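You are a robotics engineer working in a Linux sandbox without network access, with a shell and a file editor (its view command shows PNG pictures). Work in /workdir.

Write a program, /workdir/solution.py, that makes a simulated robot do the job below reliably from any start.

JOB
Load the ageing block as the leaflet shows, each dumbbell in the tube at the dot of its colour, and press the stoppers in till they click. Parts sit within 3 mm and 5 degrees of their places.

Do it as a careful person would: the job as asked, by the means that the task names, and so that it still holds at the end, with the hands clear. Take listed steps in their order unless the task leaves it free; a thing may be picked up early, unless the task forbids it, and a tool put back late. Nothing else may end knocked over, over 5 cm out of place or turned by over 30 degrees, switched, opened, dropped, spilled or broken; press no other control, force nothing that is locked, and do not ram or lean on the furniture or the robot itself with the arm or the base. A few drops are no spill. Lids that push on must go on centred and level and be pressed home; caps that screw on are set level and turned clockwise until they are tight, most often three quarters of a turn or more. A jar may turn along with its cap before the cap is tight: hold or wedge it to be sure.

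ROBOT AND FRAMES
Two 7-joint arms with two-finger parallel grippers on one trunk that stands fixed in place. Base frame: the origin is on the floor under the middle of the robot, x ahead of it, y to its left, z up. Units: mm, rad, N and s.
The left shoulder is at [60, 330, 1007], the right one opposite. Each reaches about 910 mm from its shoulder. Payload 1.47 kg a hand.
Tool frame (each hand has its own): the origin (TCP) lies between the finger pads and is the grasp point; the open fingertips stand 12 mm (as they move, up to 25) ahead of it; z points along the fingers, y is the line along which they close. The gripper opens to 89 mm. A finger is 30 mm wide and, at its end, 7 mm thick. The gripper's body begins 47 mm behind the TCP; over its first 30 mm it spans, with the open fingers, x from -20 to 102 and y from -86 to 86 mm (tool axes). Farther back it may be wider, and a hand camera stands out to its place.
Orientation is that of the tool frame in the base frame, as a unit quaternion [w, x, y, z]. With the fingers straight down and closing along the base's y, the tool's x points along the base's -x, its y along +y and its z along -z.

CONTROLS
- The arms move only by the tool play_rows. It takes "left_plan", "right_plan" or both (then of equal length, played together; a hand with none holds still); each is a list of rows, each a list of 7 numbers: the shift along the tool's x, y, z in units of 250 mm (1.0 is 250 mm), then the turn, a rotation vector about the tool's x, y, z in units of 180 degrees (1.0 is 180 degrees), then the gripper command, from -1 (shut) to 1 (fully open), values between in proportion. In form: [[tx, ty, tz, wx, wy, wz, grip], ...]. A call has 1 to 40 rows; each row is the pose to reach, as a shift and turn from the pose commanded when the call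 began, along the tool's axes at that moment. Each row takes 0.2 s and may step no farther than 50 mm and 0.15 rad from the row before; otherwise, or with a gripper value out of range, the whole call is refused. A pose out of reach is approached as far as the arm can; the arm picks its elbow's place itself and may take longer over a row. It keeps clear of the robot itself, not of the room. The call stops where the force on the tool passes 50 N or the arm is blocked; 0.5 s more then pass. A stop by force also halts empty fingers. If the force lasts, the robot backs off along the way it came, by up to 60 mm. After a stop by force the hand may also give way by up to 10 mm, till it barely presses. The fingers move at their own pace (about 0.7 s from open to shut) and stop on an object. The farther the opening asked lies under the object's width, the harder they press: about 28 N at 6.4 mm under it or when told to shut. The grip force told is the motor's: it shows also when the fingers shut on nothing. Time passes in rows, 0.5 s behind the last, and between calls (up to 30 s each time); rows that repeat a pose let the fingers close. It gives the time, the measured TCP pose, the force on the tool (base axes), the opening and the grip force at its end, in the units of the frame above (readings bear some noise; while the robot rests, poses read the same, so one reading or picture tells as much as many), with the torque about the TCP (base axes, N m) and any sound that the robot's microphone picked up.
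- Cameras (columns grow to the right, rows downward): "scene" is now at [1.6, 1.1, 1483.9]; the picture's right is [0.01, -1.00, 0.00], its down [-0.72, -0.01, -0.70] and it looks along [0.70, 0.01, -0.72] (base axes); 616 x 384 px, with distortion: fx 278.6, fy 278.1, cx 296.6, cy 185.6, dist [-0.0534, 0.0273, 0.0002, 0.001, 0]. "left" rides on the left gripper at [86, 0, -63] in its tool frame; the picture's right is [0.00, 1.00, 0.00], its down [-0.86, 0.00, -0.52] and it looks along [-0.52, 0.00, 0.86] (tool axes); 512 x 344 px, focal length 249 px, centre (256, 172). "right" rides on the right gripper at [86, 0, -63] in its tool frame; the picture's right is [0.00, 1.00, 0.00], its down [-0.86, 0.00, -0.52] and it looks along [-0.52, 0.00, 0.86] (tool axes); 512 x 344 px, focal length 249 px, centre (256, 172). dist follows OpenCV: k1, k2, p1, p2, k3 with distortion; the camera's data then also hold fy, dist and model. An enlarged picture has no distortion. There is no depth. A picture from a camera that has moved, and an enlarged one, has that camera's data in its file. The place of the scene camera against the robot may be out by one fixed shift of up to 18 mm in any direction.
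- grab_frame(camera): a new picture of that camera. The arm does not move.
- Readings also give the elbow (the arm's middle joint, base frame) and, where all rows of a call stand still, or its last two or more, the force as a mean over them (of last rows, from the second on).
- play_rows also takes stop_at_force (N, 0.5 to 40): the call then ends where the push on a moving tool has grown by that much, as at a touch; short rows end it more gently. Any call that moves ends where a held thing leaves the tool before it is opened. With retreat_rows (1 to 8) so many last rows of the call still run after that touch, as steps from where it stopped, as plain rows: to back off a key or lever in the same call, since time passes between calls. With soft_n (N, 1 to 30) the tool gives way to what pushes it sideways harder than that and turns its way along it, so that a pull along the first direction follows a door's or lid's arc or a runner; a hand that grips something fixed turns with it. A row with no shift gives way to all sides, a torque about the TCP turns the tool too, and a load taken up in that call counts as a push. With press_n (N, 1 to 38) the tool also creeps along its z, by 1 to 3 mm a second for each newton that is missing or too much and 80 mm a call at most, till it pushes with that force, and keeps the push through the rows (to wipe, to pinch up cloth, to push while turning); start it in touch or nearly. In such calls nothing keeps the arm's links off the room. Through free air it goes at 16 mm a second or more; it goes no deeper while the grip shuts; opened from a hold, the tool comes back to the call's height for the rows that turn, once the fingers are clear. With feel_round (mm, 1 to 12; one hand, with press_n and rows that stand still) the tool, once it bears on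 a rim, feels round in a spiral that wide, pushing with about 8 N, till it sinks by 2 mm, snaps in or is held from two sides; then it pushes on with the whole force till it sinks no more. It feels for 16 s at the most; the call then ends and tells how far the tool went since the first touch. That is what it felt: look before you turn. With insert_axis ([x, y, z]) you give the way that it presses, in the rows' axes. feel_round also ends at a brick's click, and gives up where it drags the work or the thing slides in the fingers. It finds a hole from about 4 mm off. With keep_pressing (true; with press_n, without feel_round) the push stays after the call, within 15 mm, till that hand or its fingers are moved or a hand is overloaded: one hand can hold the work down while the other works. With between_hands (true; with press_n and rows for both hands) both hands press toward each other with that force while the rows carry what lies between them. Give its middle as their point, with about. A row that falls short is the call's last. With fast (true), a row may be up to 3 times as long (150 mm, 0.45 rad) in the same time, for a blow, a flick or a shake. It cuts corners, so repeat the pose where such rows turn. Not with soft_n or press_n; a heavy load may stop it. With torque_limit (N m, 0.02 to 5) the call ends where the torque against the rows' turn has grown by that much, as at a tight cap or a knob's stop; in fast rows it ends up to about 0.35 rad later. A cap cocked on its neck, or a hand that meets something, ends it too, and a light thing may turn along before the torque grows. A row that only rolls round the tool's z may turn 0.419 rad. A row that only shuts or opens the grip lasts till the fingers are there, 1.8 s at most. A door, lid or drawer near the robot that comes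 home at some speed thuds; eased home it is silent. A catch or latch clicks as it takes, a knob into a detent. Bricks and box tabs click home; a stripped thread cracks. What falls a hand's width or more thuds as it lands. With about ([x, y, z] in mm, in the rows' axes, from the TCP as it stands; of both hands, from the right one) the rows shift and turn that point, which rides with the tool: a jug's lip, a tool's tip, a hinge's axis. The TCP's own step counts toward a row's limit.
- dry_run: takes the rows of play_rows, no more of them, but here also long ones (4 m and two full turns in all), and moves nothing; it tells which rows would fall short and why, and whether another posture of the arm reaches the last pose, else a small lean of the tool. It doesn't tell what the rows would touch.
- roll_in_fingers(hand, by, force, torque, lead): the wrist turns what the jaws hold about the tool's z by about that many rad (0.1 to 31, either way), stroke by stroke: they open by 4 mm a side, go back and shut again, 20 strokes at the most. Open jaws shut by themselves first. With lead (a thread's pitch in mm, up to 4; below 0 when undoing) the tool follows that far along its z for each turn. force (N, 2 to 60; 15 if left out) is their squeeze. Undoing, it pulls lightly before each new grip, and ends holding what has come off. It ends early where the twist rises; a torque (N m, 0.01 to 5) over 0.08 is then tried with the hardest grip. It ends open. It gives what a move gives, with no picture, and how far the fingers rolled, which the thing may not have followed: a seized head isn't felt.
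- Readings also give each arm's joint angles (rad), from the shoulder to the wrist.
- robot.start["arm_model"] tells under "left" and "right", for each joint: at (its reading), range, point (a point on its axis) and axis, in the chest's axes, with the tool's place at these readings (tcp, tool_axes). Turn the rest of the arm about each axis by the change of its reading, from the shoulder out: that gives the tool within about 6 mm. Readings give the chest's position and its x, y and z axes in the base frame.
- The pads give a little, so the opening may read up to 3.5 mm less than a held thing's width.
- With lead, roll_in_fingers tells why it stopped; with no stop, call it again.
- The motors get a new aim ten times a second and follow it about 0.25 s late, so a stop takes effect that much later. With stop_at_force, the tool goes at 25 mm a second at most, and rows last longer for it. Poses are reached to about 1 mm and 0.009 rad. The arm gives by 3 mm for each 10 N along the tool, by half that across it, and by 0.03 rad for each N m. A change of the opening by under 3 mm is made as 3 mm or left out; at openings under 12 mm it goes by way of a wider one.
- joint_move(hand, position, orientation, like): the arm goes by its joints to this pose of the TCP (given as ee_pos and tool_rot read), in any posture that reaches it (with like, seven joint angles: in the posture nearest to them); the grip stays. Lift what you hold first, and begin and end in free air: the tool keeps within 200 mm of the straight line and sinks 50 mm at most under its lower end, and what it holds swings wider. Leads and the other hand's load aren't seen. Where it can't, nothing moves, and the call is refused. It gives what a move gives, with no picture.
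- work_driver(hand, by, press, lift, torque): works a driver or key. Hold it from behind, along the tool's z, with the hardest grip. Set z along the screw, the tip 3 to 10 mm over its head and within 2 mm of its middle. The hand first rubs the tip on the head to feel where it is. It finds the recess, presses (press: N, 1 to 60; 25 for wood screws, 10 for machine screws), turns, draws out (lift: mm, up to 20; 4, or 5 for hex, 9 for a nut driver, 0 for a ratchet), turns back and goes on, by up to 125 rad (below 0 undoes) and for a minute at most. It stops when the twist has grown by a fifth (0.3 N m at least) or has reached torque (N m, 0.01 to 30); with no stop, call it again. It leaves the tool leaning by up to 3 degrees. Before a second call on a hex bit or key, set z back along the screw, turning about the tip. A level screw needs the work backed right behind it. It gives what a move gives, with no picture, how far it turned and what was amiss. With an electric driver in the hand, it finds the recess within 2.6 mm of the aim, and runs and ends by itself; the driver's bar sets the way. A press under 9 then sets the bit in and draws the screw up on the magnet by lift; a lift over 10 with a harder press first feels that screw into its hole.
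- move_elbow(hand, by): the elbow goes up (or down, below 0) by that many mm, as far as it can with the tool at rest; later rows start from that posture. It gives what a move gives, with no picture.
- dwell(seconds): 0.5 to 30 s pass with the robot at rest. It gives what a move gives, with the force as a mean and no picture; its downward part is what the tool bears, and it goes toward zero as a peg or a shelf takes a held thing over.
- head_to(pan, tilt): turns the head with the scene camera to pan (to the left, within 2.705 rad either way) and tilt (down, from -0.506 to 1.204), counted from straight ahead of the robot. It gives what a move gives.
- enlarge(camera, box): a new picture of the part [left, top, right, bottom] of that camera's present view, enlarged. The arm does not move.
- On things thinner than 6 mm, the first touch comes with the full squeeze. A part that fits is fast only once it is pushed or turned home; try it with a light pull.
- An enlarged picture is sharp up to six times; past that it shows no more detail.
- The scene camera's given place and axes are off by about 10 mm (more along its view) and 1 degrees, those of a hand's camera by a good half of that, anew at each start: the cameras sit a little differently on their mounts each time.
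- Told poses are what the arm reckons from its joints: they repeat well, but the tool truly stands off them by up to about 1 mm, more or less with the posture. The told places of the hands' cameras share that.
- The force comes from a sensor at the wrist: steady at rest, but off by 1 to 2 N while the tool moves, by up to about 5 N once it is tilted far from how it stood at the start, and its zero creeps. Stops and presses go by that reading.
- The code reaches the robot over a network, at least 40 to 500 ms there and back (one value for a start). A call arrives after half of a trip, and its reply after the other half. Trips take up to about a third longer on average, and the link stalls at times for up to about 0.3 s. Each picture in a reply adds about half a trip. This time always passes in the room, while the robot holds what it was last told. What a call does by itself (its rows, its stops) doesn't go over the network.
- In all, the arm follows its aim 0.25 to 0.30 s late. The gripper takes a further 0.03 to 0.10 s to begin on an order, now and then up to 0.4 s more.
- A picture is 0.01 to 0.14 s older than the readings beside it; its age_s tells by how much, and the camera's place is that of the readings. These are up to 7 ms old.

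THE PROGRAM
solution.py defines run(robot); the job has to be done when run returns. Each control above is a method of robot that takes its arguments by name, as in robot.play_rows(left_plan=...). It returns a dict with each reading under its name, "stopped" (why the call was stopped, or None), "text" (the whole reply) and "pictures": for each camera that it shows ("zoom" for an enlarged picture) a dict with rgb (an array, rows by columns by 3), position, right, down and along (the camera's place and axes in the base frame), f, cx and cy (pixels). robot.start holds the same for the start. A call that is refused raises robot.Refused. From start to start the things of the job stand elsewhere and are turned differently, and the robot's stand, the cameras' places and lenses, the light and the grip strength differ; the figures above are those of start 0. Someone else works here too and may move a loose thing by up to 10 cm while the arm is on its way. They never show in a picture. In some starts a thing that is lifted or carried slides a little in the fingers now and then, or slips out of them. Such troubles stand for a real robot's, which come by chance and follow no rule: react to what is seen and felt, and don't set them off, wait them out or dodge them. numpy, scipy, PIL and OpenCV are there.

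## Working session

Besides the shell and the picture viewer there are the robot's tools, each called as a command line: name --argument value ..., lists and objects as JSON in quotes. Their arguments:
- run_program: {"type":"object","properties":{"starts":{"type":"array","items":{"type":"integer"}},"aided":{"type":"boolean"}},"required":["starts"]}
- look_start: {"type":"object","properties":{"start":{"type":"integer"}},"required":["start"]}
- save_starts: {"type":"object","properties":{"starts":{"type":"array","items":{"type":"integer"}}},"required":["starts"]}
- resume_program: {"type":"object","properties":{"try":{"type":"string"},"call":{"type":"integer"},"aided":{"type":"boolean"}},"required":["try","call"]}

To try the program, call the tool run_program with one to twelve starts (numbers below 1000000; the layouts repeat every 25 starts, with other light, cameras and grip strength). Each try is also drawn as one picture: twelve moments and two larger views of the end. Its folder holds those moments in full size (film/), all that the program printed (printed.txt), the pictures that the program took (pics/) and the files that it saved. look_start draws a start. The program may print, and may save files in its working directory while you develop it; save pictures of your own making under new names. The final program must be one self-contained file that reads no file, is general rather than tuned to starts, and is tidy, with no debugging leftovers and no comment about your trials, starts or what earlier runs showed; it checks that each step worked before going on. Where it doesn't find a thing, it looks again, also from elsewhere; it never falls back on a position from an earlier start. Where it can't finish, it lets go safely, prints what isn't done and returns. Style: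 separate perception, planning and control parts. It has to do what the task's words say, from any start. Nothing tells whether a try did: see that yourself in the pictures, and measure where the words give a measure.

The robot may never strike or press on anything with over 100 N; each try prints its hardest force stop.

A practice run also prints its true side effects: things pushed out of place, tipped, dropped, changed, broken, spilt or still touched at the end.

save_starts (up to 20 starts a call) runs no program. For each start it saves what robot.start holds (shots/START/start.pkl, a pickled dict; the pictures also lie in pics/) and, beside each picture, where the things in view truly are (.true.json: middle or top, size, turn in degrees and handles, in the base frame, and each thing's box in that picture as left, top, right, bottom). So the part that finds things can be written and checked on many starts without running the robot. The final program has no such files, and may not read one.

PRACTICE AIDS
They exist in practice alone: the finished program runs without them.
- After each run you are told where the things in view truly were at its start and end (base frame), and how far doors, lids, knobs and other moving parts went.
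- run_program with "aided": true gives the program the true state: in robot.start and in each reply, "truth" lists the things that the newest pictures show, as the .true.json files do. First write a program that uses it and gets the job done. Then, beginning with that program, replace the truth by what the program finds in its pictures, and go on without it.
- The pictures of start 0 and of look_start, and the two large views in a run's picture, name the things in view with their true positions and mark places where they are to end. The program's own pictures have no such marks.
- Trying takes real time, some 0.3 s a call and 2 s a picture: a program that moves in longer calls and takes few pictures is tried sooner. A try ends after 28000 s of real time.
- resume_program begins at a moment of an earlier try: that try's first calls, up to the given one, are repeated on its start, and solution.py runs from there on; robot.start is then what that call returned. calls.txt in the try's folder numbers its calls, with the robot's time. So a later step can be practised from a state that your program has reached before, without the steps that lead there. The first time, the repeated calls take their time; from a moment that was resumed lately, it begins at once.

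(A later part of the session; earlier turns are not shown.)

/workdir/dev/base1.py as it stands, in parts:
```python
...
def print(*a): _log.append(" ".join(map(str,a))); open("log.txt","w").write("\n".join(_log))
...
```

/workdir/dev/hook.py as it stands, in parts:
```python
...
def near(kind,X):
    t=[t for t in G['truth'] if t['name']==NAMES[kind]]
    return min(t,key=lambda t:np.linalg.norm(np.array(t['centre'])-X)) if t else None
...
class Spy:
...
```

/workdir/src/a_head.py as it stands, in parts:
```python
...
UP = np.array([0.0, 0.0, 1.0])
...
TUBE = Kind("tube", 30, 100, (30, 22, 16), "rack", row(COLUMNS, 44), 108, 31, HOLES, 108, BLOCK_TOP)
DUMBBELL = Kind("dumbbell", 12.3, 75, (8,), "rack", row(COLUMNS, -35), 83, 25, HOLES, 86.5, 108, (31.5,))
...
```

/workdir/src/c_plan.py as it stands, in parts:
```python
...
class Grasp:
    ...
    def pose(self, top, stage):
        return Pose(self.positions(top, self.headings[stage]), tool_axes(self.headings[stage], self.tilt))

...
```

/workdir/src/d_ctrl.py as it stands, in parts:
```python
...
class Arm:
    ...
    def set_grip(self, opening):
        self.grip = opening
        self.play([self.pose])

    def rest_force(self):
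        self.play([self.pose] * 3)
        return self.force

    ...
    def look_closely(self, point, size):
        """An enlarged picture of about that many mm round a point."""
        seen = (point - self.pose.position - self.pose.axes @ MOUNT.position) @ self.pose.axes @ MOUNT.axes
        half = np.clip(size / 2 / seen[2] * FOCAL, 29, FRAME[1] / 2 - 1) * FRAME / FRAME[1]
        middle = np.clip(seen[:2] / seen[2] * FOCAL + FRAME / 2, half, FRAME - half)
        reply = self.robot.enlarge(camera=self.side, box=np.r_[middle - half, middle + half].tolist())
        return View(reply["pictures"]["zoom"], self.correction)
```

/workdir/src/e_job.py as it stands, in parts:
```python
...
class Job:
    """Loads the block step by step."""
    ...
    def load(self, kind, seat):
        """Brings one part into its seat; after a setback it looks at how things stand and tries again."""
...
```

```bash
cd /workdir && cat src/e_job.py
```

```text
class Surveyor:
    """Looks with the hands' cameras and keeps the layout up to date."""

    def __init__(self, arms, layout):
        self.arms, self.layout = arms, layout

    def use(self, side):
        """One arm works at a time."""
        for arm in self.arms.values():
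            if arm.side != side:
                arm.park()
        if self.arms[side].rests_at is PARKED[side]:
            self.arms[side].get_ready()
        return self.arms[side]

    def look_down(self, target, distance, swing=0.0, plumb=False):
        """Brings the camera that gets there best over a target."""
        views = {side: plan_view(side, target, distance, self.layout.obstacles(), swing, plumb) for side in SIDES}
        side = min(SIDES, key=lambda side: views[side][1] + flat_distance(target, SHOULDERS[side]) / 1000)
        arm, pose = self.use(side), views[side][0]
        if not arm.travel(pose):
            arm.get_ready()
            arm.travel(pose)
        arm.rest_force()
        return arm

    def survey(self):
        for arm in self.arms.values():
            arm.unwind(PARKED[arm.side])
            arm.park()
        self.find_block()
        bench = np.mean([self.calibrate(side) for side in SIDES])
        block = self.layout.places["block"]
        block[2] = bench
        for name, usual in (("tray", -1), ("rack", 1)):
            self.find(name, [np.array([WORK_SPOT[0], block[1] + usual * y, bench]) for y in (280, 170, 420, -280)])

    def find_block(self):
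        """A first, rough place of the block, and with it the height of the bench."""
        for side, y in (("left", 110), ("right", -110), ("left", 300), ("right", -300)):
            arm = self.use(side)
            arm.move(Pose(np.array([WORK_SPOT[0] - 50, y, 1200]), tool_axes(-0.3 * np.sign(y), PLUMB_VIEW)))
            view = arm.look()
            place, score = max((search(view, FIXTURES["block"], WORK_SPOT + [0, y, z], 260, 3, ALL_ROUND)
                                for z in (-20, 0, 20)), key=lambda found: found[1])
            log('block', place, score)
            if score > 0.65:
                self.layout.places["block"] = place
                return
        raise Setback("the block wasn't found")

    def calibrate(self, side):
        """Finds how a hand's camera sits on its mount, from views of the block; gives the height of the bench."""
        for _ in range(ATTEMPTS):
            arm, block, views, places = self.use(side), self.layout.places["block"], [], []
            for pose in plan_calibration(side, block[:3] + BLOCK_TOP * UP, self.layout.obstacles()):
                arm.move(pose)
                arm.rest_force()
                view = arm.look()
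                rough = search(view, FIXTURES["block"], block[:3], 35, 2, block[3] + np.radians(np.arange(-6, 7, 2)))[0]
                place, share = refine(view, BLOCK_FACE, rough, free=(0, 1, 2, 3))
                if share > 0.6:
                    views.append(view)
                    places.append(place)
            arm.park()
            if len(views) >= 6:
                correction, block, misfit = calibrate(views, places)
                log('cal', side, len(views), correction[:3], correction[3:] * 1e3, block, '%.2f' % misfit)
                if misfit < 0.25:
                    arm.correction, self.layout.places["block"] = correction, block
                    return block[2]
            self.find_block()
        raise Setback("the cameras couldn't be set right")

    def find(self, name, spots):
        """Seeks a fixture from over each spot in turn and measures it from straight above; gives that view."""
        for spot in spots:
            for _ in range(3):
                view = self.look_down(spot + BLOCK_TOP * UP, 280).look()
                place = see_fixture(view, name, spot)
                if place is None:
                    break
                if flat_distance(place[:3], spot) < 40:
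                    self.layout.places[name] = place
                    return view
                spot = place[:3]
        raise Setback(f"the {name} wasn't found")

    def find_again(self, name):
        known = self.layout.places[name][:3]
        return self.find(name, [known + shift for shift in ([0, 0, 0], [0, 100, 0], [0, -100, 0], [-70, 0, 0])])

    def pair_colours(self):
        """For each hole the slot of the dumbbell that has its dot's colour."""
        view = self.find_again("rack")
        tabs = [view.colour(in_base(self.layout.places["rack"], row(np.linspace(-4, 4, 9), 0) + top))
                for (kind, _), top in self.layout.stock.items() if kind is DUMBBELL]
        view = self.find_again("block")
        middles = in_base(self.layout.places["block"], DOTS + BLOCK_TOP * UP)
        dots = [view.colour(rings(4, middle).points) for middle in middles]
        log('colours', match_colours(dots, tabs), *np.round(dots), *np.round(tabs))
        return match_colours(dots, tabs)

    def follow(self, arm, name):
        """Measures a fixture from where the hand is, so that the hand's own errors drop out; False if it is hidden."""
        known = self.layout.places[name]
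        place = follow_fixture(arm.look(), name, known)
        if place is None:
            return False
        self.layout.places[name] = place
        if np.linalg.norm((place - known) * [1, 1, 0, 100]) > 10:
            raise Setback(f"the {name} has moved")
        return True

    def locate(self, arm, kind, top, yaw=0.0):
        return see_part(arm.look_closely(top, kind.width + 40), kind, top, 6, yaw)

    def look_into_tube(self, seat):
        """How far the dumbbell's top and its foot are off its seat, or None."""
        for swing in (0.0, 0.6):
            arm = self.look_down(self.layout.seat_top(DUMBBELL, seat), 190, swing, plumb=True)
            self.follow(arm, "block")
            middle = self.layout.seat_top(DUMBBELL, seat)
            seen = see_dumbbell(arm.look_closely(middle, 45), middle)
            if seen:
                return seen
        return None

    def off_centre(self, kind, name, spot):
        """From straight above: how far a part's top is off a spot on a fixture, or None if it isn't there."""
        arm = self.look_down(in_base(self.layout.places[name], spot), 170, plumb=True)
        self.follow(arm, name)
        top = in_base(self.layout.places[name], spot)
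        seen = self.locate(arm, kind, top)
        return None if seen is None else seen - top

    def off_seat(self, kind, seat):
        return self.off_centre(kind, "block", kind.seats[seat] + kind.seated_top * UP)

    def is_seated(self, kind, seat):
        return (self.look_into_tube(seat) if kind is DUMBBELL else self.off_seat(kind, seat)) is not None

    def mouth_offset(self, kind, seat):
        """Tubes have play in the block, so the mouth that takes a stopper or a pipe is off the seat's middle."""
        offset = self.off_seat({STOPPER: TUBE, VENT: STOPPER}[kind], seat) if kind in (STOPPER, VENT) else None
        log('  mouth', offset)
        return np.zeros(3) if offset is None else offset

    def slant(self, kind):
        """Where a part's lower end is against its top. The thermometer leans in its slot, and stays so when held."""
        if kind is not THERMOMETER:
            return np.zeros(3)
        offset = self.off_centre(kind, kind.board, kind.slots[0] + kind.stock_top * UP)
        log('  slant', offset)
        return np.zeros(3) if offset is None else -1.6 * offset / max(np.linalg.norm(offset) / 2, 1)

    def find_part(self, kind, slot):
        """Seeks a part in its slot and then all round it, on its board and on the bench."""
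        self.find_again(kind.board)
        board, known = self.layout.places[kind.board], self.layout.stock_top(kind, slot)
        others = [self.layout.stock_top(*part) for part in self.layout.stock if part[0] is kind and part[1] != slot]
        others += [self.layout.seat_top(*part) for part in self.layout.loaded if part[0] is kind]
        for shift in ([0, 0, 0], [0, 80, 0], [0, -80, 0], [-70, 0, 0], [60, 0, 0]):
            arm = self.look_down(known + shift, 230)
            top = self.locate(arm, kind, known, board[3])
            if top is None:
                view = arm.look()
                top = see_part(view, kind, known, 130, board[3], others)
                if top is not None:
                    on_board = (abs((top - board[:3]) @ turn(board[3] * UP))[:2] < BOARD_SIZE / 2).all()
                    height = self.layout.bench + (kind.stock_top if on_board else kind.length)
                    sight = (top - view.position) * (height - view.position[2]) / (top - view.position)[2]
                    top = self.locate(arm, kind, view.position + sight, board[3])
            if top is not None:
                self.layout.note_stock(kind, slot, top)
                return True
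        return False


class Handling:
    """What one hand does with one part."""

    def __init__(self, surveyor, grasp, kind, slot):
        self.surveyor, self.layout, self.arm = surveyor, surveyor.layout, surveyor.use(grasp.side)
        self.grasp, self.kind, self.slot = grasp, kind, slot

    def holds(self):
        width = self.grasp.width
        return self.arm.grip < width and max(width - 3, 1.5) < self.arm.opening < width + 1.5

    def check_hold(self):
        if not self.holds():
            raise Setback("it isn't in the fingers")

    @property
    def source(self):
        return self.layout.stock_top(self.kind, self.slot)

    def visit_board(self):
        self.arm.swing_to(backed_off(self.grasp.raised(self.source, TAKE), CLEAR_HEIGHT))
        self.surveyor.follow(self.arm, self.kind.board)

    def approach(self, goal):
        """Goes over the part; False if the arm couldn't take it from there to the goal."""
        arm, grasp = self.arm, self.grasp
        arm.get_ready()
        start, end = grasp.raised(self.source, TAKE), grasp.raised(goal, LEAVE)
        entry = backed_off(start, CLEAR_HEIGHT)
        route = [grasp.pose(self.source, TAKE), start, swing_between(start, end), end,
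                 grasp.pose(goal + grasp.fall * UP, LEAVE), end]
        if not arm.can_follow(swing_between(arm.pose, entry), entry, start, *route):
            log('  dry run failed')
            return False
        self.visit_board()
        arm.grip = grasp.width + SPARE_TO_TAKE
        arm.go(grasp.raised(self.source, TAKE), grasp.pose(self.source + (grasp.depth + 22) * UP, TAKE))
        return arm.can_follow(*route)

    def pick(self):
        arm, grasp, kind = self.arm, self.grasp, self.kind
        top = self.surveyor.locate(arm, kind, self.source, self.layout.places[kind.board][3])
        if top is None:
            raise Setback("it isn't where it was")
        self.layout.note_stock(kind, self.slot, top)
        arm.settle(grasp.pose(top + (grasp.depth + 4) * UP, TAKE))
        if arm.feel_down(grasp.pose(top, TAKE), 5, step=2.5) > 2.5:
            raise Setback("the fingers met something")
        arm.settle(grasp.pose(top, TAKE))
        arm.set_grip(grasp.width - 4 if kind is STOPPER else max(grasp.width - 7, 0))
        self.check_hold()
        arm.go(self.over(top, TAKE, kind.holder_top), step=4)
        arm.go(grasp.raised(top, TAKE), step=20)
        self.check_hold()

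    def foot_offset(self, slant):
        """Where the held part's lower end is against where it would be if the part hung straight.

        A dumbbell that hangs by its edges is centred by the pads and can only swing ahead or back.
        """
        arm, grasp = self.arm, self.grasp
        if self.kind is DUMBBELL and grasp.width == DUMBBELL.width:
            foot = arm.pose.position - grasp.positions(DUMBBELL.length * UP, arm.pose.heading)
            seen, forward = see_foot(arm.look_closely(foot, 30), foot, arm.pose.heading), level(arm.pose.heading)
            if seen is not None:
                return 0.7 * ((seen - foot) @ forward) * forward
        return turn((grasp.headings[LEAVE] - grasp.headings[TAKE]) * UP) @ slant

    def bring(self, top, stage, mouth):
        """Carries the part over a place and sinks till its lower end is a little above the mouth there."""
        self.arm.swing_to(self.grasp.raised(top, stage), step=30)
        if not self.arm.move(self.over(top, stage, mouth), step=8, stop_at_force=6):
            raise Setback("something is in the way")
        self.check_hold()

    def over(self, top, stage, mouth):
        return self.grasp.pose(np.r_[top[:2], self.layout.bench + mouth + self.kind.length + self.grasp.depth], stage)

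    def sight_block(self, top, mouth):
        """Measures the block from over the goal or, where the hand hides it there, from a little farther back."""
        grasp, heading = self.grasp, self.grasp.headings[LEAVE]
        if self.surveyor.follow(self.arm, "block"):
            return
        obstacles = self.layout.obstacles(without=(self.source, top))
        for behind in top - np.outer((60, 120), level(heading)):
            if (way_is_clear(replace(grasp, headings=(heading, heading)), self.kind, top, behind, obstacles)
                    and self.arm.can_follow(grasp.raised(top, LEAVE), grasp.raised(behind, LEAVE))):
                self.rise()
                self.arm.go(grasp.raised(behind, LEAVE), step=20)
                log('  stepped back')
                if self.surveyor.follow(self.arm, "block"):
                    break
        if flat_distance(self.arm.pose.position, grasp.raised(top, LEAVE).position) > 20:
            self.bring(top, LEAVE, mouth)

    def insert(self, top, stage, mouth):
        """Lowers the part home; where it lands on the rim, it tries all round."""
        arm, grasp = self.arm, self.grasp
        for offset in [np.zeros(3)] + [radius * level(k * np.pi / 3) for radius in (1, 2.2, 3.5) for k in range(6)]:
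            arm.settle(self.over(top + offset, stage, mouth))
            short = arm.sink(grasp.pose(top + offset, stage))
            log('  insert', offset, '%.1f' % short, arm.force)
            self.check_hold()
            if short < min(grasp.depth, self.layout.bench + mouth + self.kind.length - top[2]) - 2:
                return
        raise Setback("it didn't go in")

    def release(self):
        self.arm.set_grip(max(self.grasp.width + SPARE_TO_LEAVE, 12.5))
        self.arm.go(self.arm.pose.shifted((self.grasp.depth + 15) * UP), step=8)

    def let_go(self, top):
        """Leaves the part in its seat. One that has still to fall is let go from rest, so that it falls straight."""
        if self.grasp.fall:
            self.arm.settle(self.grasp.pose(top, LEAVE))
            self.arm.rest_force()
        self.release()

    def press(self, top, most):
        """Presses a stopper down with the corners of the fingertips; tells whether it clicked.

        The arm yields sideways under load. That would rock the tube and the dumbbell in it, so it is taken out.
        """
        arm, axes = self.arm, self.grasp.pose(top, LEAVE).axes
        corner = np.array([-PAD_HALF_WIDTH, 0, finger_length(PRESS_OPENING)])
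        arm.set_grip(PRESS_OPENING)
        arm.settle(Pose(top + 4 * UP - axes @ corner, axes))
        zero, start = arm.rest_force(), arm.pose.point(corner)
        sent, shift, loads, drifts = np.zeros(3), -5 * UP, [], []
        for _ in range(20):
            arm.creep(shift)
            sent, force, moved = sent + shift, arm.force - zero, arm.pose.point(corner) - start
            clicked = "snap" in arm.text
            if clicked or force[2] > most or moved[2] < -11:
                break
            loads.append(force[2])
            drifts.append(moved - sent - SIDE_GIVE * force)
            shift = (plan_counter_shift(loads, drifts, force[2] + 3.3) - sent) * FLAT - 3 * UP
        log('  press', clicked, force)
        arm.creep(moved[2] * UP - sent, 3 * UP)
        arm.go(arm.pose.shifted(22 * UP))
        arm.set_grip(self.grasp.width + SPARE_TO_LEAVE)
        return clicked

    def draw_upright(self, top, way):
        """Sets the held pipe's end lightly on a leaning dumbbell's top and draws that top along the way."""
        arm = self.arm
        for inward in (2.0, 3.5):
            contact = top + inward * way / np.linalg.norm(way) + self.kind.length * UP
            arm.settle(self.over(contact, LEAVE, DUMBBELL.mouth))
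            if arm.feel_down(self.grasp.pose(contact + 4 * UP, LEAVE), 3, step=2.5) < 12:
                break
        else:
            raise Setback("the pipe didn't get into the tube")
        zero = arm.rest_force()
        for _ in range(12):
            arm.play([arm.pose.shifted(-0.8 * UP)] * 3)
            if arm.force[2] - zero[2] > 2.2:
                break
        log('  touch', arm.pose.position - self.grasp.pose(contact, 1).position, arm.force - zero)
        self.dbg('touch')
        arm.play([arm.pose.shifted(way * min(k / 14, 1)) for k in range(1, 18)])
        log('  drawn', way, arm.pose.position - self.grasp.pose(contact, 1).position, arm.force - zero)
        self.dbg('drawn')
        arm.go(arm.pose.shifted(5 * UP), step=0.7)
        self.dbg('lifted')
        arm.go(self.over(contact + way, LEAVE, DUMBBELL.mouth), step=4)

    def put_back(self):
        """Returns the part to where it was taken from, as deep as it will go."""
        with suppress(Setback):
            self.arm.swing_to(self.grasp.raised(self.source, TAKE), step=30)
            self.visit_board()
        with suppress(Setback):
            self.bring(self.source, TAKE, self.kind.holder_top)
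        with suppress(Setback):
            self.insert(self.source, TAKE, self.kind.holder_top)
        self.release()

    def rise(self):
        height = self.grasp.raised(np.zeros(3), TAKE).position[2]
        if self.arm.pose.position[2] < height - 2:
            self.arm.move(self.arm.pose.at_height(height), step=20)

    def finish(self):
        """Leaves the hand empty and clear of everything."""
        if self.holds():
            self.rise()
            self.put_back()
        elif self.arm.grip < self.grasp.width:
            self.arm.set_grip(max(self.arm.opening, self.grasp.width) + SPARE_TO_LEAVE)
        self.rise()


class Job:
    """Loads the block step by step."""

    def __init__(self, robot):
        self.arms = {side: Arm(robot, side) for side in SIDES}
        self.layout = Layout()
        self.surveyor = Surveyor(self.arms, self.layout)
        self.dumbbell_slots = []
        self.hand, self.tried = None, []
        self.standing, self.clicked = set(), set()

    def slots(self, kind):
        return [slot for other, slot in self.layout.stock if other is kind]

    @contextmanager
    def holding(self, kind, slots, goal):
        """Picks a part, in a new way if one has failed before; whatever happens then, the hand ends empty and clear."""
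        options = [(grasp, slot) for slot in slots for grasp in plan_grasps(self.layout, kind, slot, goal)]
        for _ in range(min(len(options), 20)):
            options.sort(key=lambda option: option[0].cost + 15 * self.tried.count(option[0].style))
            grasp, slot = options.pop(0)
            self.tried.append(grasp.style)
            log(kind.name, slot, f"{grasp.side} t{np.degrees(grasp.tilt):.0f} h{np.degrees(grasp.headings[0]):.0f}>{np.degrees(grasp.headings[1]):.0f} c{grasp.cost:.0f} w{grasp.width} z{grasp.height:.0f} f{grasp.fall}")
            self.hand = Handling(self.surveyor, grasp, kind, slot)
            try:
                if self.hand.approach(goal):
                    self.hand.pick()
                    yield self.hand
                    return
            finally:
                self.hand.finish()
        self.hand = None
        raise Setback("there is none within reach")

    def transfer(self, kind, seat):
        """One attempt at taking a part from its slot to its seat."""
        slots = [slot for slot in self.slots(kind) if kind is not DUMBBELL or slot == self.dumbbell_slots[seat]]
        aside, slant = self.surveyor.mouth_offset(kind, seat), self.surveyor.slant(kind)
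        with self.holding(kind, slots, self.layout.seat_top(kind, seat)) as hand:
            hand.bring(self.layout.seat_top(kind, seat) + aside, LEAVE, kind.mouth)
            hand.sight_block(self.layout.seat_top(kind, seat) + aside, kind.mouth)
            top = self.layout.seat_top(kind, seat) + aside
            aim = top + hand.grasp.fall * UP - hand.foot_offset(slant)
            hand.insert(aim, LEAVE, kind.mouth)
            hand.let_go(aim)
            if kind is STOPPER:
                self.press_home(seat, top)
            if kind is not DUMBBELL:
                seen = self.surveyor.locate(hand.arm, kind, top)
                if seen is None or flat_distance(seen, top) > 4:
                    raise Setback("the hand's camera doesn't show it in its seat")
        if kind is DUMBBELL and not self.surveyor.is_seated(kind, seat):
            raise Setback("it isn't seen in its tube")

    def load(self, kind, seat):
        """Brings one part into its seat; after a setback it looks at how things stand and tries again."""
        self.tried = []
        for _ in range(ATTEMPTS):
            self.hand = None
            try:
                self.transfer(kind, seat)
                break
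            except Setback as why:
                log('!! SETBACK', kind.name, seat, why)
                print(f"Setback with {kind.name} {seat + 1}: {why}. Looking again.")
            self.surveyor.find_again("block")
            if self.hand and self.surveyor.is_seated(kind, seat):
                break
            if self.hand and not self.surveyor.find_part(kind, self.hand.slot):
                del self.layout.stock[kind, self.hand.slot]
        else:
            raise Setback("all attempts failed")
        del self.layout.stock[kind, self.hand.slot]
        self.layout.loaded.add((kind, seat))

    def press_home(self, seat, top):
        if any(self.hand.press(top, most) for most in (30, 36, 40)):
            self.clicked.add(seat)

    def press_again(self, seat):
        """Goes back to a stopper that sits in its tube's mouth but hasn't been heard to click."""
        top = self.layout.seat_top(STOPPER, seat) + self.surveyor.mouth_offset(VENT, seat)
        arm = self.surveyor.use(self.hand.grasp.side)
        if arm.travel(self.hand.grasp.pose(top + 30 * UP, LEAVE)):
            self.press_home(seat, top)
            self.hand.rise()

    def right_dumbbell(self, seat, top, foot):
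        """Draws a leaning dumbbell's top over its foot with the end of a vent pipe, which then goes back."""
        lean = (top - foot) / np.linalg.norm(top - foot)
        way = (np.clip(foot @ lean, -6, 5) - top @ lean) * lean
        goal = self.layout.seat_top(DUMBBELL, seat) + VENT.length * UP
        with self.holding(VENT, self.slots(VENT), goal) as hand:
            hand.bring(goal + top, LEAVE, DUMBBELL.mouth)
            hand.sight_block(goal + top, DUMBBELL.mouth)
            hand.draw_upright(self.layout.seat_top(DUMBBELL, seat) + top, way)

    def stand_up(self, seat):
        """Looks down a tube and rights the dumbbell if it leans; tells whether it then stands in the middle.

        While it falls back the same way, it is drawn a little farther past its foot each time.
        """
        beyond, self.tried = np.zeros(3), []
        for attempts_left in range(2 * ATTEMPTS, -1, -1):
            with logged():
                seen = self.surveyor.look_into_tube(seat)
                if seen is None:
                    return False
                top, foot = seen
                if flat_distance(top, foot) < 1:
                    return flat_distance(top, 0) < TOLERANCE
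                lean = (top - foot) / np.linalg.norm(top - foot)
                if self.tried:
                    beyond = np.clip(beyond @ lean - 1.2, -2.4, 2.4) * lean
                if attempts_left:
                    self.right_dumbbell(seat, top, foot + beyond)
        return False

    def step(self, kind, seat):
        """One part of the leaflet's list. A dumbbell is checked once more before its tube is shut."""
        if kind is STOPPER and self.stand_up(seat):
            self.standing.add(seat)
        self.load(kind, seat)
        if kind is DUMBBELL:
            self.stand_up(seat)
        if kind is STOPPER and seat not in self.clicked:
            self.press_again(seat)

    def run(self):
        self.surveyor.survey()
        self.dumbbell_slots = self.surveyor.pair_colours()
        order = plan_order(self.layout)
        if order != KINDS:
            print("The thermometer goes in before its turn: later on the hand couldn't get at its hole.")
        for kind in order:
            for seat in plan_seats(self.layout, kind):
                try:
                    self.step(kind, seat)
                except Setback as why:
                    print(f"Giving up {kind.name} {seat + 1}: {why}.")

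    def wind_up(self):
        """Takes the hands clear and tells what isn't done."""
        for arm in self.arms.values():
            arm.park()
        shut = [seat for seat in range(len(HOLES)) if (STOPPER, seat) in self.layout.loaded]
        flaws = [f"{kind.name} {seat + 1} isn't loaded"
                 for kind in KINDS for seat in range(len(kind.seats)) if (kind, seat) not in self.layout.loaded]
        flaws += [f"dumbbell {seat + 1} wasn't seen upright and centred" for seat in shut if seat not in self.standing]
        flaws += [f"stopper {seat + 1} didn't click" for seat in shut if seat not in self.clicked]
        print(f"Not done: {'; '.join(flaws)}." if flaws else "The block is loaded.")


def run(robot):
    job = Job(robot)
    try:
        job.run()
    except (Setback, robot.Refused) as why:
        print(f"Can't go on: {why}.")
    job.wind_up()
```

```bash
cd /workdir && ls runs | tail -20; ls runs/038_start12 | head; cat runs/038_start12/printed.txt; cat dev/lib.py | head -80; cat dev/hook.py; cat dev/inspect_end.py
```

```text
034_start104
034_start105
034_start106
034_start107
034_start108
034_start109
034_start110
034_start111
035_start125
035_start127
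036_start150
036_start152
037_start108
038_start12
038_start13
038_start14
038_start15
038_start16
039_start12
040_start15
calls.txt
film
film.png
pics
printed.txt
solution.py
Setback with vent pipe 3: stopped in row 9 (right hand): the held thing left the tool; the commanded pose is now the measured one. Looking again.
Setback with vent pipe 4: there is none within reach. Looking again.
Setback with vent pipe 4: there is none within reach. Looking again.
Setback with vent pipe 4: there is none within reach. Looking again.
Setback with vent pipe 4: there is none within reach. Looking again.
Giving up vent pipe 4: all attempts failed.
Not done: vent pipe 4 isn't loaded; dumbbell 3 wasn't seen upright and centred.
import pickle,glob,sys,time
for f in ('a_head','b_see','c_plan'): exec(open(f'/workdir/src/{f}.py').read())
np.set_printoptions(precision=2,suppress=True,linewidth=220)
def log(*a): pass
def load(d): return pickle.load(open(d+'/data.pkl','rb'))
def tr(T,n): return sorted([t for t in T if t['name']==n and t['centre'][1]<620],key=lambda t:-t['centre'][1])
def draw(view,shape,sc=2,col=(0,255,0),im=None):
    if im is None: im=cv2.resize(view.rgb[...,::-1].astype('u1'),None,fx=sc,fy=sc,interpolation=cv2.INTER_CUBIC)
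    for p in view.project(shape.points): cv2.circle(im,tuple(int(round(v)) for v in (p+.5)*sc-.5),1 if sc>1 else 0,col,-1)
    return im
def sheet(ims,cols,name='pics/s.png'):
    ims=list(ims)
    while len(ims)%cols: ims.append(ims[0]*0)
    cv2.imwrite('/workdir/'+name,np.vstack([np.hstack(ims[i:i+cols]) for i in range(0,len(ims),cols)]))
def snaps(d):
    S=pickle.load(open(d+'/snaps.pkl','rb'))
    for s in S: s['pic']['rgb']=cv2.imdecode(s['pic']['rgb'],1)
    return S
def view(s): return View(s['pic'],s['corr'])
def img(s,sc=1):
    im=cv2.resize(np.ascontiguousarray(s['pic']['rgb'][...,::-1]),None,fx=sc,fy=sc,interpolation=cv2.INTER_AREA if sc<1 else cv2.INTER_CUBIC)
    cv2.putText(im,'%.0f %s'%(s['clock'],s['tag'][-32:]),(4,16),0,.5,(0,255,255),1);return im

# ---- dev instrumentation (truth only used for logging)
import pickle,time,traceback,zlib
np.set_printoptions(precision=2,suppress=True,linewidth=220)
_logf=open('log.txt','w');RES=[];G={'truth':[],'clock':0,'job':None,'snaps':[]}
def log(*a): _logf.write('%6.1f '%G['clock']+' '.join(map(str,a))+'\n');_logf.flush()
NAMES={TUBE:'ageing tube',DUMBBELL:'small dumbbell',STOPPER:'stopper',VENT:'vent pipe',THERMOMETER:'dial thermometer'}
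def near(kind,X):
    t=[t for t in G['truth'] if t['name']==NAMES[kind]]
    return min(t,key=lambda t:np.linalg.norm(np.array(t['centre'])-X)) if t else None
_note=Arm.note
def note(s,reply):
    _note(s,reply);G['truth']=reply.get('truth') or G['truth'];G['clock']=reply['clock'];s.q=reply[s.side+'_joint angles']
    h=[l for l in s.text.split('\n') if 'heard' in l]
    if h and 'snap' not in h[0]: log('   HEARD',h);RES.append('heard')
    if s.stopped and 'as was asked' not in s.stopped: log('   STOPPED',s.stopped,s.pose.position,s.q)
    if 'out of reach' in s.text: log('   SHORT',s.pose.position,s.q)
Arm.note=note
class Spy:
    def __init__(s,r): s._r=r
    def __getattr__(s,n):
        f=getattr(s._r,n)
        if n not in('grab_frame','enlarge'): return f
        def g(**k):
            reply=f(**k);a=G['job'].arms[k['camera']];G['truth']=reply.get('truth') or G['truth']
            for p in reply['pictures'].values():
                q=dict(p);q['rgb']=cv2.imencode('.png',p['rgb'])[1]
                G['snaps'].append(dict(clock=G['clock'],pic=q,side=a.side,corr=a.correction,truth=G['truth'],pose=(a.pose.position,a.pose.axes),w=a.opening,places={k:v.copy() for k,v in G['job'].layout.places.items()},tag=G.get('tag','')))
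            return reply
        return g
def held(h,tag):
    arm,g,kind=h.arm,h.grasp,h.kind
    a,u=grip_offset(g.width,g.depth,g.tilt);c=arm.pose.position-a*level(arm.pose.heading)-(u+kind.length/2)*UP;t=near(kind,c)
    if t:
        d=np.array(t['centre'])-c
        if np.linalg.norm(d)<45:
            log('  held',tag,d,t['tilt'],'w',arm.opening)
            if 4.5<np.linalg.norm(d) or t['tilt']>3: RES.append('slid(%s%.0f/%d)'%(kind.name[:4],d[2],t['tilt']))
def wrap(cls,name,before=None,after=None):
    f=getattr(cls,name)
    def g(s,*a,**k):
        old=G.get('tag','');G['tag']=old+'/'+name+''.join(':'+x.name[:4] for x in a if isinstance(x,Kind) and name=='load')
        try:
            if before: before(s,*a)
            r=f(s,*a,**k)
            if after: after(s,r,*a)
            return r
        finally: G['tag']=old
    setattr(cls,name,g)
def state(kind,seat):
    L=G['job'].layout;c=L.seat_top(kind,seat)-kind.length/2*UP;t=near(kind,c)
    if t and np.linalg.norm(t['centre']-c)<24: return np.array(t['centre'])-c,t['tilt'],round(wrapped(t['yaw']-np.degrees(L.places['block'][3]),180))
def placed(s,r,kind,seat):
    st=state(kind,seat);log('  placed',kind.name,seat,st)
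    if kind in (STOPPER,VENT):
        d=state(DUMBBELL,seat)
        if d and d[1]>3: RES.append('LEANS%d'%seat)
def looked(s,r,seat):
    st=state(DUMBBELL,seat);log('  looked',seat,r,'TRUE',st)
    if 'stand_up' in G['tag']: RES.append(('?' if r is None else 'L' if (r[1]-r[0]).any() else 'U')+('%d'%st[1] if st else ''))
def dbg(h,tag):
    t=near(DUMBBELL,h.arm.pose.position)
    if t: log('    ',tag,t['centre'],t['tilt'],t['yaw'])
Handling.dbg=dbg
_log=log
def log(*a):
    _log(*a)
    if a[0]=='  stepped back': RES.append('back')
    if str(a[0]).startswith('  insert') and np.any(a[1]): RES.append('ring')
    if str(a[0]).startswith('!!'): RES.append('SB(%s)'%' '.join(map(str,a[1:]))[:40])
wrap(Handling,'insert',before=lambda s,*a:held(s,'insert'));wrap(Job,'load',after=placed);wrap(Surveyor,'look_into_tube',after=looked)
wrap(Job,'stand_up');wrap(Handling,'approach',after=lambda s,r,*a:r or RES.append('dry'));wrap(Handling,'foot_offset');wrap(Handling,'pick');wrap(Handling,'put_back')
for n in ('follow','locate','find','calibrate','find_part'): wrap(Surveyor,n)
_run=run;_init=Job.__init__
def init(s,r): _init(s,r);G['job']=s
Job.__init__=init
def closing(robot):
    job=G['job'];L=job.layout;b=L.places['block'];mid=in_base(b,np.array([-23,8,70.]));G['tag']='closing';opts=[]
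    for y in (150,300,450,600):
        for side,sg in zip(SIDES,(1,-1)):
            p=np.array([400.,sg*y,1080.]);h=np.arctan2(*(mid-p)[1::-1]);opts.append((abs(abs(wrapped(h-b[3],np.pi))-0.75),side,Pose(p,tool_axes(h,np.radians(76)))))
    for c,side,pose in sorted(opts,key=lambda o:o[0]):
        arm=job.surveyor.use(side)
        arm.get_ready()
        if arm.can_follow(pose):
            arm.move(pose);arm.rest_force();arm.look()
            for k in range(4): arm.look_closely(L.seat_top(DUMBBELL,k)-10*UP,70)
            arm.park();break
    G['truth']=robot.grab_frame(camera='scene').get('truth') or []
    RES.append('END%s'%[(lambda st:st and (st[1],round(float(np.hypot(*st[0][:2])))))(state(DUMBBELL,k)) for k in range(4)])
def run(robot):
    try:
        _run(Spy(robot));closing(robot)
    except Exception as e: log(traceback.format_exc());print('EXC',repr(e)[:80])
    pickle.dump(G['snaps'],open('snaps.pkl','wb'))
    print(*RES,'t=%.0f'%G['clock'])
@contextmanager
def logged():
    try: yield
    except Setback as why: log('!! SETBACK stand',why)
# dev: resumed at the end of a try; reports the true offsets (mm, block axes) and tilts of every part
def run(robot):
    job=Job(Spy(robot));L=job.layout;seen={}
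    def take():
        for t in G['truth']: seen[t['name'],tuple(t['centre'])]=t
    G['truth']=robot.grab_frame(camera='scene')['truth'];take()
    B=[t for t in G['truth'] if t['name']=='ageing block'][0]
    L.places['block']=b=np.array([*B['centre'][:2],830,np.radians(B['yaw'])]);L.stock={};L.loaded={(k,s) for k in KINDS for s in range(len(k.seats))}
    mid=in_base(b,np.array([-23,8,70.]));opts=[]
    for y in (150,300,450,600):
        for side,sg in zip(SIDES,(1,-1)):
            p=np.array([400.,sg*y,1080.]);h=np.arctan2(*(mid-p)[1::-1]);opts.append((abs(abs(wrapped(h-b[3],np.pi))-0.9),side,Pose(p,tool_axes(h,np.radians(76)))))
    for c,side,pose in sorted(opts,key=lambda o:o[0]):
        arm=job.surveyor.use(side);arm.get_ready()
        if not arm.can_follow(pose): continue
        arm.move(pose);arm.rest_force();arm.look();take()
        for k in range(4): arm.look_closely(L.seat_top(DUMBBELL,k)-10*UP,70);take()
        arm.park()
        if sum(n=='small dumbbell' for n,_ in seen)>=4: break
    for kind in KINDS:
        o=[]
        for s in range(len(kind.seats)):
            c=L.seat_top(kind,s)-kind.length/2*UP;T=[t for (n,p),t in seen.items() if n==NAMES[kind] and np.linalg.norm(p-c)<20]
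            if not T: o.append('?');continue
            e=(T[-1]['centre']-c)@turn(b[3]*UP)
            o.append('(%.1f,%.1f)/%d'%(*e[:2],T[-1]['tilt']) if kind is DUMBBELL else '%.1f/%d'%(np.linalg.norm(e),T[-1]['tilt']))
        print(kind.name,*o,end='; ')
    pickle.dump(G['snaps'],open('snaps.pkl','wb'))
```

```bash
cd /workdir && sed -n 370,425p runs/038_start12/calls.txt | cut -c1-200; ls runs/038_start12/pics | awk -F_ '$1>=380 && $1<=425' | tr '\n' ' '
```

```text
370 569.8 s enlarge
371 571.1 s play_rows
372 571.9 s play_rows
373 573.0 s play_rows
374 574.2 s play_rows
375 574.2 s grab_frame
376 574.5 s enlarge
377 576.0 s play_rows
378 578.8 s play_rows
379 579.6 s joint_move
380 579.7 s dry_run
381 581.2 s play_rows
382 581.3 s grab_frame
383 583.1 s play_rows
384 584.3 s play_rows
385 584.4 s dry_run
386 584.5 s enlarge
387 585.3 s play_rows
388 586.1 s play_rows
389 586.9 s play_rows
390 587.8 s play_rows
391 589.4 s play_rows
392 590.2 s play_rows
393 591.0 s play_rows
394 591.8 s play_rows
395 592.6 s play_rows
396 594.1 s play_rows
397 596.1 s play_rows
398 597.7 s play_rows
399 600.8 s play_rows
400 601.9 s play_rows
401 601.9 s grab_frame
402 602.2 s enlarge
403 603.1 s play_rows
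404 603.9 s play_rows
405 604.8 s play_rows
406 605.6 s play_rows
407 614.2 s play_rows
408 622.8 s play_rows
409 625.8 s play_rows
410 626.6 s play_rows
411 627.4 s play_rows
412 628.2 s play_rows
413 629.0 s play_rows
414 630.3 s play_rows
415 631.3 s play_rows
416 632.5 s play_rows
417 633.9 s play_rows
418 634.9 s play_rows
419 636.4 s play_rows
420 637.6 s play_rows
421 638.8 s play_rows
422 638.8 s grab_frame
423 639.1 s enlarge
424 640.4 s play_rows
425 641.1 s play_rows
392_left.json 392_left.png 393_zoom.json 393_zoom.png 413_left.json 413_left.png 414_zoom.json 414_zoom.png 420_left.json 420_left.png 421_zoom.json 421_zoom.png 
```

```bash
cd /workdir && python -c "
import cv2,numpy as np,glob
fs=['runs/038_start12/pics/393_zoom.png','runs/038_start12/pics/414_zoom.png','runs/038_start12/pics/421_zoom.png','runs/038_start15/pics/287_zoom.png','runs/038_start15/pics/310_zoom.png','runs/038_start15/pics/316_zoom.png']
ims=[cv2.resize(cv2.imread(f),(512,344)) for f in fs]
cv2.imwrite('pics/s.png',np.vstack([np.hstack(ims[:3]),np.hstack(ims[3:])]))
"
```

```text
(no output)
```

View /workdir/pics/s.png

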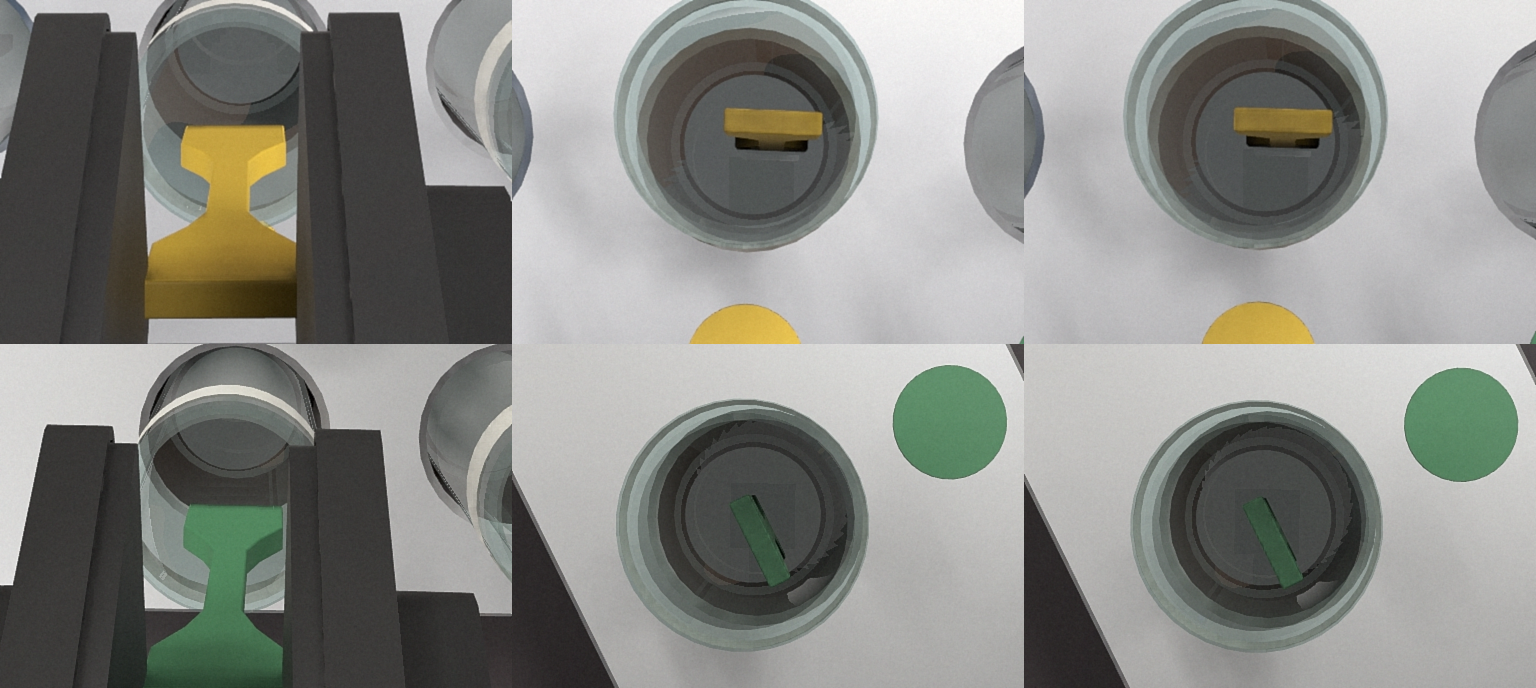

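```bash
cd /workdir && cat dev/x8.py; cat mk.sh final.sh; cat runs/038_start12/pics/393_zoom.json; ls runs/038_start12/pics | wc -l; python - <<'E'
import json,glob
f=sorted(glob.glob('/workdir/shots/*/pics/*true.json'))[0]
print(json.dumps(json.load(open(f)))[:900])
E
sed -n 280,330p runs/038_start15/calls.txt
```

```text
# dev: lets go of a stopper at different moments, to exercise the recovery
PLAN=['over','sunk','high']
_ins=Handling.insert
def ins(s,top,stage,mouth):
    how=PLAN.pop(0) if PLAN and s.kind is STOPPER and stage==LEAVE else None
    if how is None: return _ins(s,top,stage,mouth)
    s.arm.settle(s.over(top+{'over':0,'sunk':-8,'high':15}[how]*UP+[1.5,0,0],stage,mouth+{'over':0,'sunk':-12,'high':15}[how]))
    g=s.arm.grip;s.arm.set_grip(42);s.arm.go(s.arm.pose.shifted(15*UP));s.arm.set_grip(g);log('let go',how,state(STOPPER,0));s.check_hold()
Handling.insert=ins
def run(robot):
    job=restore(robot)
    try:
        for seat in (0,1,3): job.step(STOPPER,seat);log('DONE',seat,state(STOPPER,seat),state(DUMBBELL,seat),job.clicked)
    except Exception as e: log(traceback.format_exc());print('EXC',repr(e)[:80])
    pickle.dump(G['snaps'],open('snaps.pkl','wb'));print(*RES,job.clicked,'t=%.0f'%G['clock'])
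#!/bin/sh
cd /workdir; cat src/a_head.py src/b_see.py src/c_plan.py src/d_ctrl.py src/e_job.py dev/hook.py $1 > solution.py; python3 -m py_compile solution.py
#!/bin/sh
# the final file: the sources without the development logging
cd /workdir; cat src/a_head.py src/b_see.py src/c_plan.py src/d_ctrl.py src/e_job.py | grep -v -E '^ *(log|self\.dbg)\(' | sed 's/with logged():/with suppress(Setback):/' > solution.py; python3 -m py_compile solution.py
{"position": [727.4, 40.7, 1139.4], "right": [-0.4425, -0.8968, 0.001], "down": [-0.8968, 0.4425, 0.0056], "along": [-0.0054, 0.0016, -1.0], "f": 1475.1, "cx": 255.7, "cy": -134.0, "age_s": 0.073}334
{"time_s": 0.0, "things": [{"name": "ageing block", "centre": [656.0, 165.0, 855.0], "size": [250.0, 80.0, 50.0], "yaw": -18.0, "tilt": 0, "foot_top_z": [830.0, 880.0], "box": [0, 218, 50, 319]}, {"name": "ageing tube", "centre": [717.0, 454.0, 888.0], "size": [30.0, 30.0, 100.0], "yaw": -95.0, "tilt": 0, "foot_top_z": [838.0, 938.0], "box": [141, 289, 170, 336]}, {"name": "small dumbbell", "centre": [629.0, 354.0, 875.0], "size": [12.0, 3.0, 75.0], "yaw": -95.0, "tilt": 0, "foot_top_z": [838.0, 913.0]}, {"name": "vent pipe", "centre": [657.0, -41.0, 873.0], "size": [15.0, 15.0, 65.0], "yaw": -78.0, "tilt": 0, "foot_top_z": [841.0, 906.0]}, {"name": "ageing tube", "centre": [713.0, 401.0, 888.0], "size": [30.0, 30.0, 100.0], "yaw": -95.0, "tilt": 0, "foot_top_z": [838.0, 938.0]}, {"name": "small dumbbell", "centre": [639.0, 461.0, 875.0], "size": [12.0, 3.0, 75.0], "yaw": -95.0, "tilt": 
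280 473.4 s dry_run
281 475.7 s play_rows
282 475.8 s grab_frame
283 477.8 s play_rows
284 479.1 s play_rows
285 479.3 s dry_run
286 479.4 s enlarge
287 480.4 s play_rows
288 481.3 s play_rows
289 482.2 s play_rows
290 484.0 s play_rows
291 484.9 s play_rows
292 486.2 s play_rows
293 488.3 s play_rows
294 490.0 s play_rows
295 493.1 s play_rows
296 494.3 s play_rows
297 494.5 s grab_frame
298 494.8 s enlarge
299 495.8 s play_rows
300 496.7 s play_rows
301 497.6 s play_rows
302 498.6 s play_rows
303 507.3 s play_rows
304 516.0 s play_rows
305 519.3 s play_rows
306 520.2 s play_rows
307 521.1 s play_rows
308 522.0 s play_rows
309 523.0 s play_rows
310 524.3 s play_rows
311 525.4 s play_rows
312 526.7 s play_rows
313 528.2 s play_rows
314 529.3 s play_rows
315 531.9 s play_rows
316 533.0 s play_rows
317 534.3 s play_rows
318 534.5 s grab_frame
319 534.8 s enlarge
320 536.4 s play_rows
321 537.3 s play_rows
322 538.5 s play_rows
323 539.8 s play_rows
324 540.0 s grab_frame
325 540.3 s enlarge
326 541.9 s play_rows
327 544.8 s play_rows
328 545.7 s joint_move
329 545.9 s dry_run
330 547.2 s play_rows
```

```bash
cd /workdir && cat > dev/x9.py <<'E'
# dev: resumed just before a dumbbell is let go
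def run(robot):
    job=Job(Spy(robot));arm=job.arms['left'];arm.grip=5.3
    def show(tag):
        foot=arm.pose.position-50*UP
        arm.look_closely(foot,45);t=near(DUMBBELL,foot);tb=near(TUBE,foot)
        print(tag,t['centre'],t['tilt'],t['yaw'],'tube',tb['centre'],tb['tilt'],'tcp',arm.pose.position,'y',arm.pose.axes[:,1]*1000,'F',arm.force,'w',arm.opening)
    show('held')
    arm.set_grip(16.3);show('open')
    arm.rest_force();show('later')
    pickle.dump(G['snaps'],open('snaps.pkl','wb'))
E
./mk.sh dev/x9.py
```

```text
(no output)
```

resume_program --try "runs/038_start12" --call 414 --aided true

```text
start 12: the program ran to its end; ended at 633 s after 5 calls; force stops 0; side effects: none; picture: runs/041_start12/film.png
truly, at the start (base frame, mm): ageing block middle [686.0, 62.0, 855.0], turned -116.0 degrees; ageing tube middle [725.0, 408.0, 888.0], turned -101.0 degrees; small dumbbell middle [627.0, 317.0, 875.0], turned -101.0 degrees; vent pipe middle [745.0, -168.0, 873.0], turned -88.0 degrees; ageing tube middle [714.0, 355.0, 888.0], turned -101.0 degrees; small dumbbell middle [647.0, 423.0, 875.0], turned -101.0 degrees; vent pipe middle [747.0, -212.0, 873.0], turned -88.0 degrees; ageing tube middle [704.0, 302.0, 888.0], turned -101.0 degrees; small dumbbell middle [616.0, 264.0, 875.0], turned -101.0 degrees; vent pipe middle [748.0, -256.0, 873.0], turned -88.0 degrees; ageing tube middle [694.0, 249.0, 888.0], turned -101.0 degrees; small dumbbell middle [637.0, 370.0, 875.0], turned -101.0 degrees; vent pipe middle [750.0, -300.0, 873.0], turned -88.0 degrees; dial thermometer middle [752.0, -345.0, 875.0], turned -88.0 degrees; stopper middle [670.0, -180.0, 851.0], turned -88.0 degrees; stopper middle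 [672.0, -234.0, 851.0], turned -88.0 degrees
truly, at the end (base frame, mm): ageing block middle [686.0, 62.0, 855.0], turned -116.0 degrees; ageing tube middle [671.0, 12.0, 888.0], turned -126.0 degrees; vent pipe middle [745.0, -168.0, 873.0], turned -88.0 degrees; ageing tube middle [692.0, 56.0, 888.0], turned -116.0 degrees; small dumbbell middle [715.0, 103.0, 879.0], turned -116.0 degrees; vent pipe middle [747.0, -212.0, 873.0], turned -88.0 degrees; ageing tube middle [713.0, 102.0, 888.0], turned -116.0 degrees; small dumbbell middle [691.0, 53.0, 879.0], turned -117.0 degrees; vent pipe middle [748.0, -256.0, 873.0], turned -88.0 degrees; ageing tube middle [736.0, 147.0, 888.0], turned -105.0 degrees; small dumbbell middle [670.0, 12.0, 879.0], turned -117.0 degrees; vent pipe middle [750.0, -300.0, 873.0], turned -88.0 degrees; dial thermometer middle [752.0, -345.0, 875.0], turned -88.0 degrees; stopper middle [670.0, -180.0, 851.0], turned -88.0 degrees; stopper middle [672.0, -234.0, 851.0], turned -88.0 degrees; stopper middle [674.0, -288.0, 851.0], turned -88.0 degrees
held [670.0, 12.0, 910.0] 1 -116.0 tube [671.0, 12.0, 888.0] 0 tcp [669.8  13.6 968.7] y [-434.02 -900.9    -2.76] F [ 0.06  0.2  -0.09] w 12.5
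open [670.0, 12.0, 880.0] 1 -117.0 tube [671.0, 12.0, 888.0] 0 tcp [669.1  13.6 968.9] y [-441.63 -897.19   -3.08] F [-0.05  0.26 -0.08] w 16.9
later [670.0, 12.0, 879.0] 0 -117.0 tube [671.0, 12.0, 888.0] 0 tcp [669.2  13.6 968.8] y [-441.63 -897.19   -3.08] F [-0.07  0.27 -0.05] w 16.9
```

```bash
cd /workdir; grep -n -A17 -B1 enlarge runs/038_start12/calls.txt | awk '{print}' >/dev/null; python - <<'E'
for run in ('038_start12','038_start15'):
    L=[l.split() for l in open(f'/workdir/runs/{run}/calls.txt') if l[0].isdigit()]
    t=[float(l[1]) for l in L]
    for i in range(2,len(L)-12):
        if 8<t[i]-t[i-1]<9.5 and 8<t[i-1]-t[i-2]<9.5 and L[i-6][3]=='enlarge': print(run,L[i],['%s:%.1f'%(L[k][0],t[k]-t[k-1]) for k in range(i+1,i+9)])
E
ls runs/038_start12/pics | grep png | tr '\n' ' ' | cut -c1-1500
```

```text
038_start12 ['258', '422.8', 's', 'play_rows'] ['259:3.0', '260:0.8', '261:0.8', '262:0.8', '263:1.2', '264:1.0', '265:1.2', '266:1.4']
038_start12 ['307', '487.4', 's', 'play_rows'] ['308:3.0', '309:1.2', '310:1.0', '311:1.2', '312:1.4', '313:1.0', '314:1.1', '315:1.2']
038_start12 ['356', '553.9', 's', 'play_rows'] ['357:3.4', '358:0.8', '359:0.8', '360:0.8', '361:1.2', '362:1.4', '363:1.2', '364:1.4']
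038_start12 ['408', '622.8', 's', 'play_rows'] ['409:3.0', '410:0.8', '411:0.8', '412:0.8', '413:0.8', '414:1.3', '415:1.0', '416:1.2']
038_start15 ['255', '443.7', 's', 'play_rows'] ['256:2.9', '257:1.0', '258:0.9', '259:0.9', '260:0.9', '261:1.3', '262:1.1', '263:1.3']
038_start15 ['304', '516.0', 's', 'play_rows'] ['305:3.3', '306:0.9', '307:0.9', '308:0.9', '309:1.0', '310:1.3', '311:1.1', '312:1.3']
038_start15 ['357', '591.1', 's', 'play_rows'] ['358:3.1', '359:0.9', '360:0.9', '361:1.0', '362:1.0', '363:1.4', '364:1.1', '365:1.3']
038_start15 ['410', '666.8', 's', 'play_rows'] ['411:3.1', '412:0.9', '413:0.9', '414:0.9', '415:0.9', '416:1.3', '417:1.1', '418:1.3']
000_left.png 000_right.png 000_scene.png 010_left.png 014_left.png 017_left.png 021_left.png 024_left.png 028_left.png 031_left.png 035_left.png 038_left.png 042_left.png 050_right.png 053_right.png 057_right.png 060_right.png 064_right.png 067_right.png 071_right.png 074_right.png 078_right.png 086_right.png 090_right.png 097_left.png 1002_left.png 1003_zoom.png 1007_left.png 1011_left.png 1012_zoom.png 1016_left.png 101_left.png 1020_left.png 1021_zoom.png 1025_left.png 1033_right.png 1034_zoom.png 1040_right.png 1044_zoom.png 1059_right.png 105_left.png 1068_zoom.png 111_left.png 115_zoom.png 133_left.png 146_zoom.png 153_left.png 157_zoom.png 174_left.png 186_zoom.png 192_left.png 197_zoom.png 213_left.png 224_zoom.png 231_left.png 235_zoom.png 252_left.png 263_zoom.png 269_left.png 273_zoom.png 289_left.png 290_zoom.png 311_left.png 312_zoom.png 317_left.png 318_zoom.png 324_left.png 328_zoom.png 341_left.png 342_zoom.png 359_left.png 360_zoom.png 365_left.png 366_zoom.png 372_left.png 377_zoom.png 392_left.png 393_zoom.png 413_left.png 414_zoom.png 420_left.png 421_zoom.png 427_left.png 431_zoom.png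 446_left.png 447_zoom.png 469_left.png 470_zoom.png 475_left.png 476_zoom.png 481_left.png 482_zoom.png 487_left.png 488_zoom.png 494_left.png 498_zoom.png 514_left.png 541_zoom.png 546_left.png 547_zoom.png 552_left.png 553_zoom.png 561_right.png 565_zoom.png 580_right.png 607_zoom.png 617_left.png 618_zoom.png 623_left.png 624_zoom.png 631_right.png 635_zoom.png 651_right.
```

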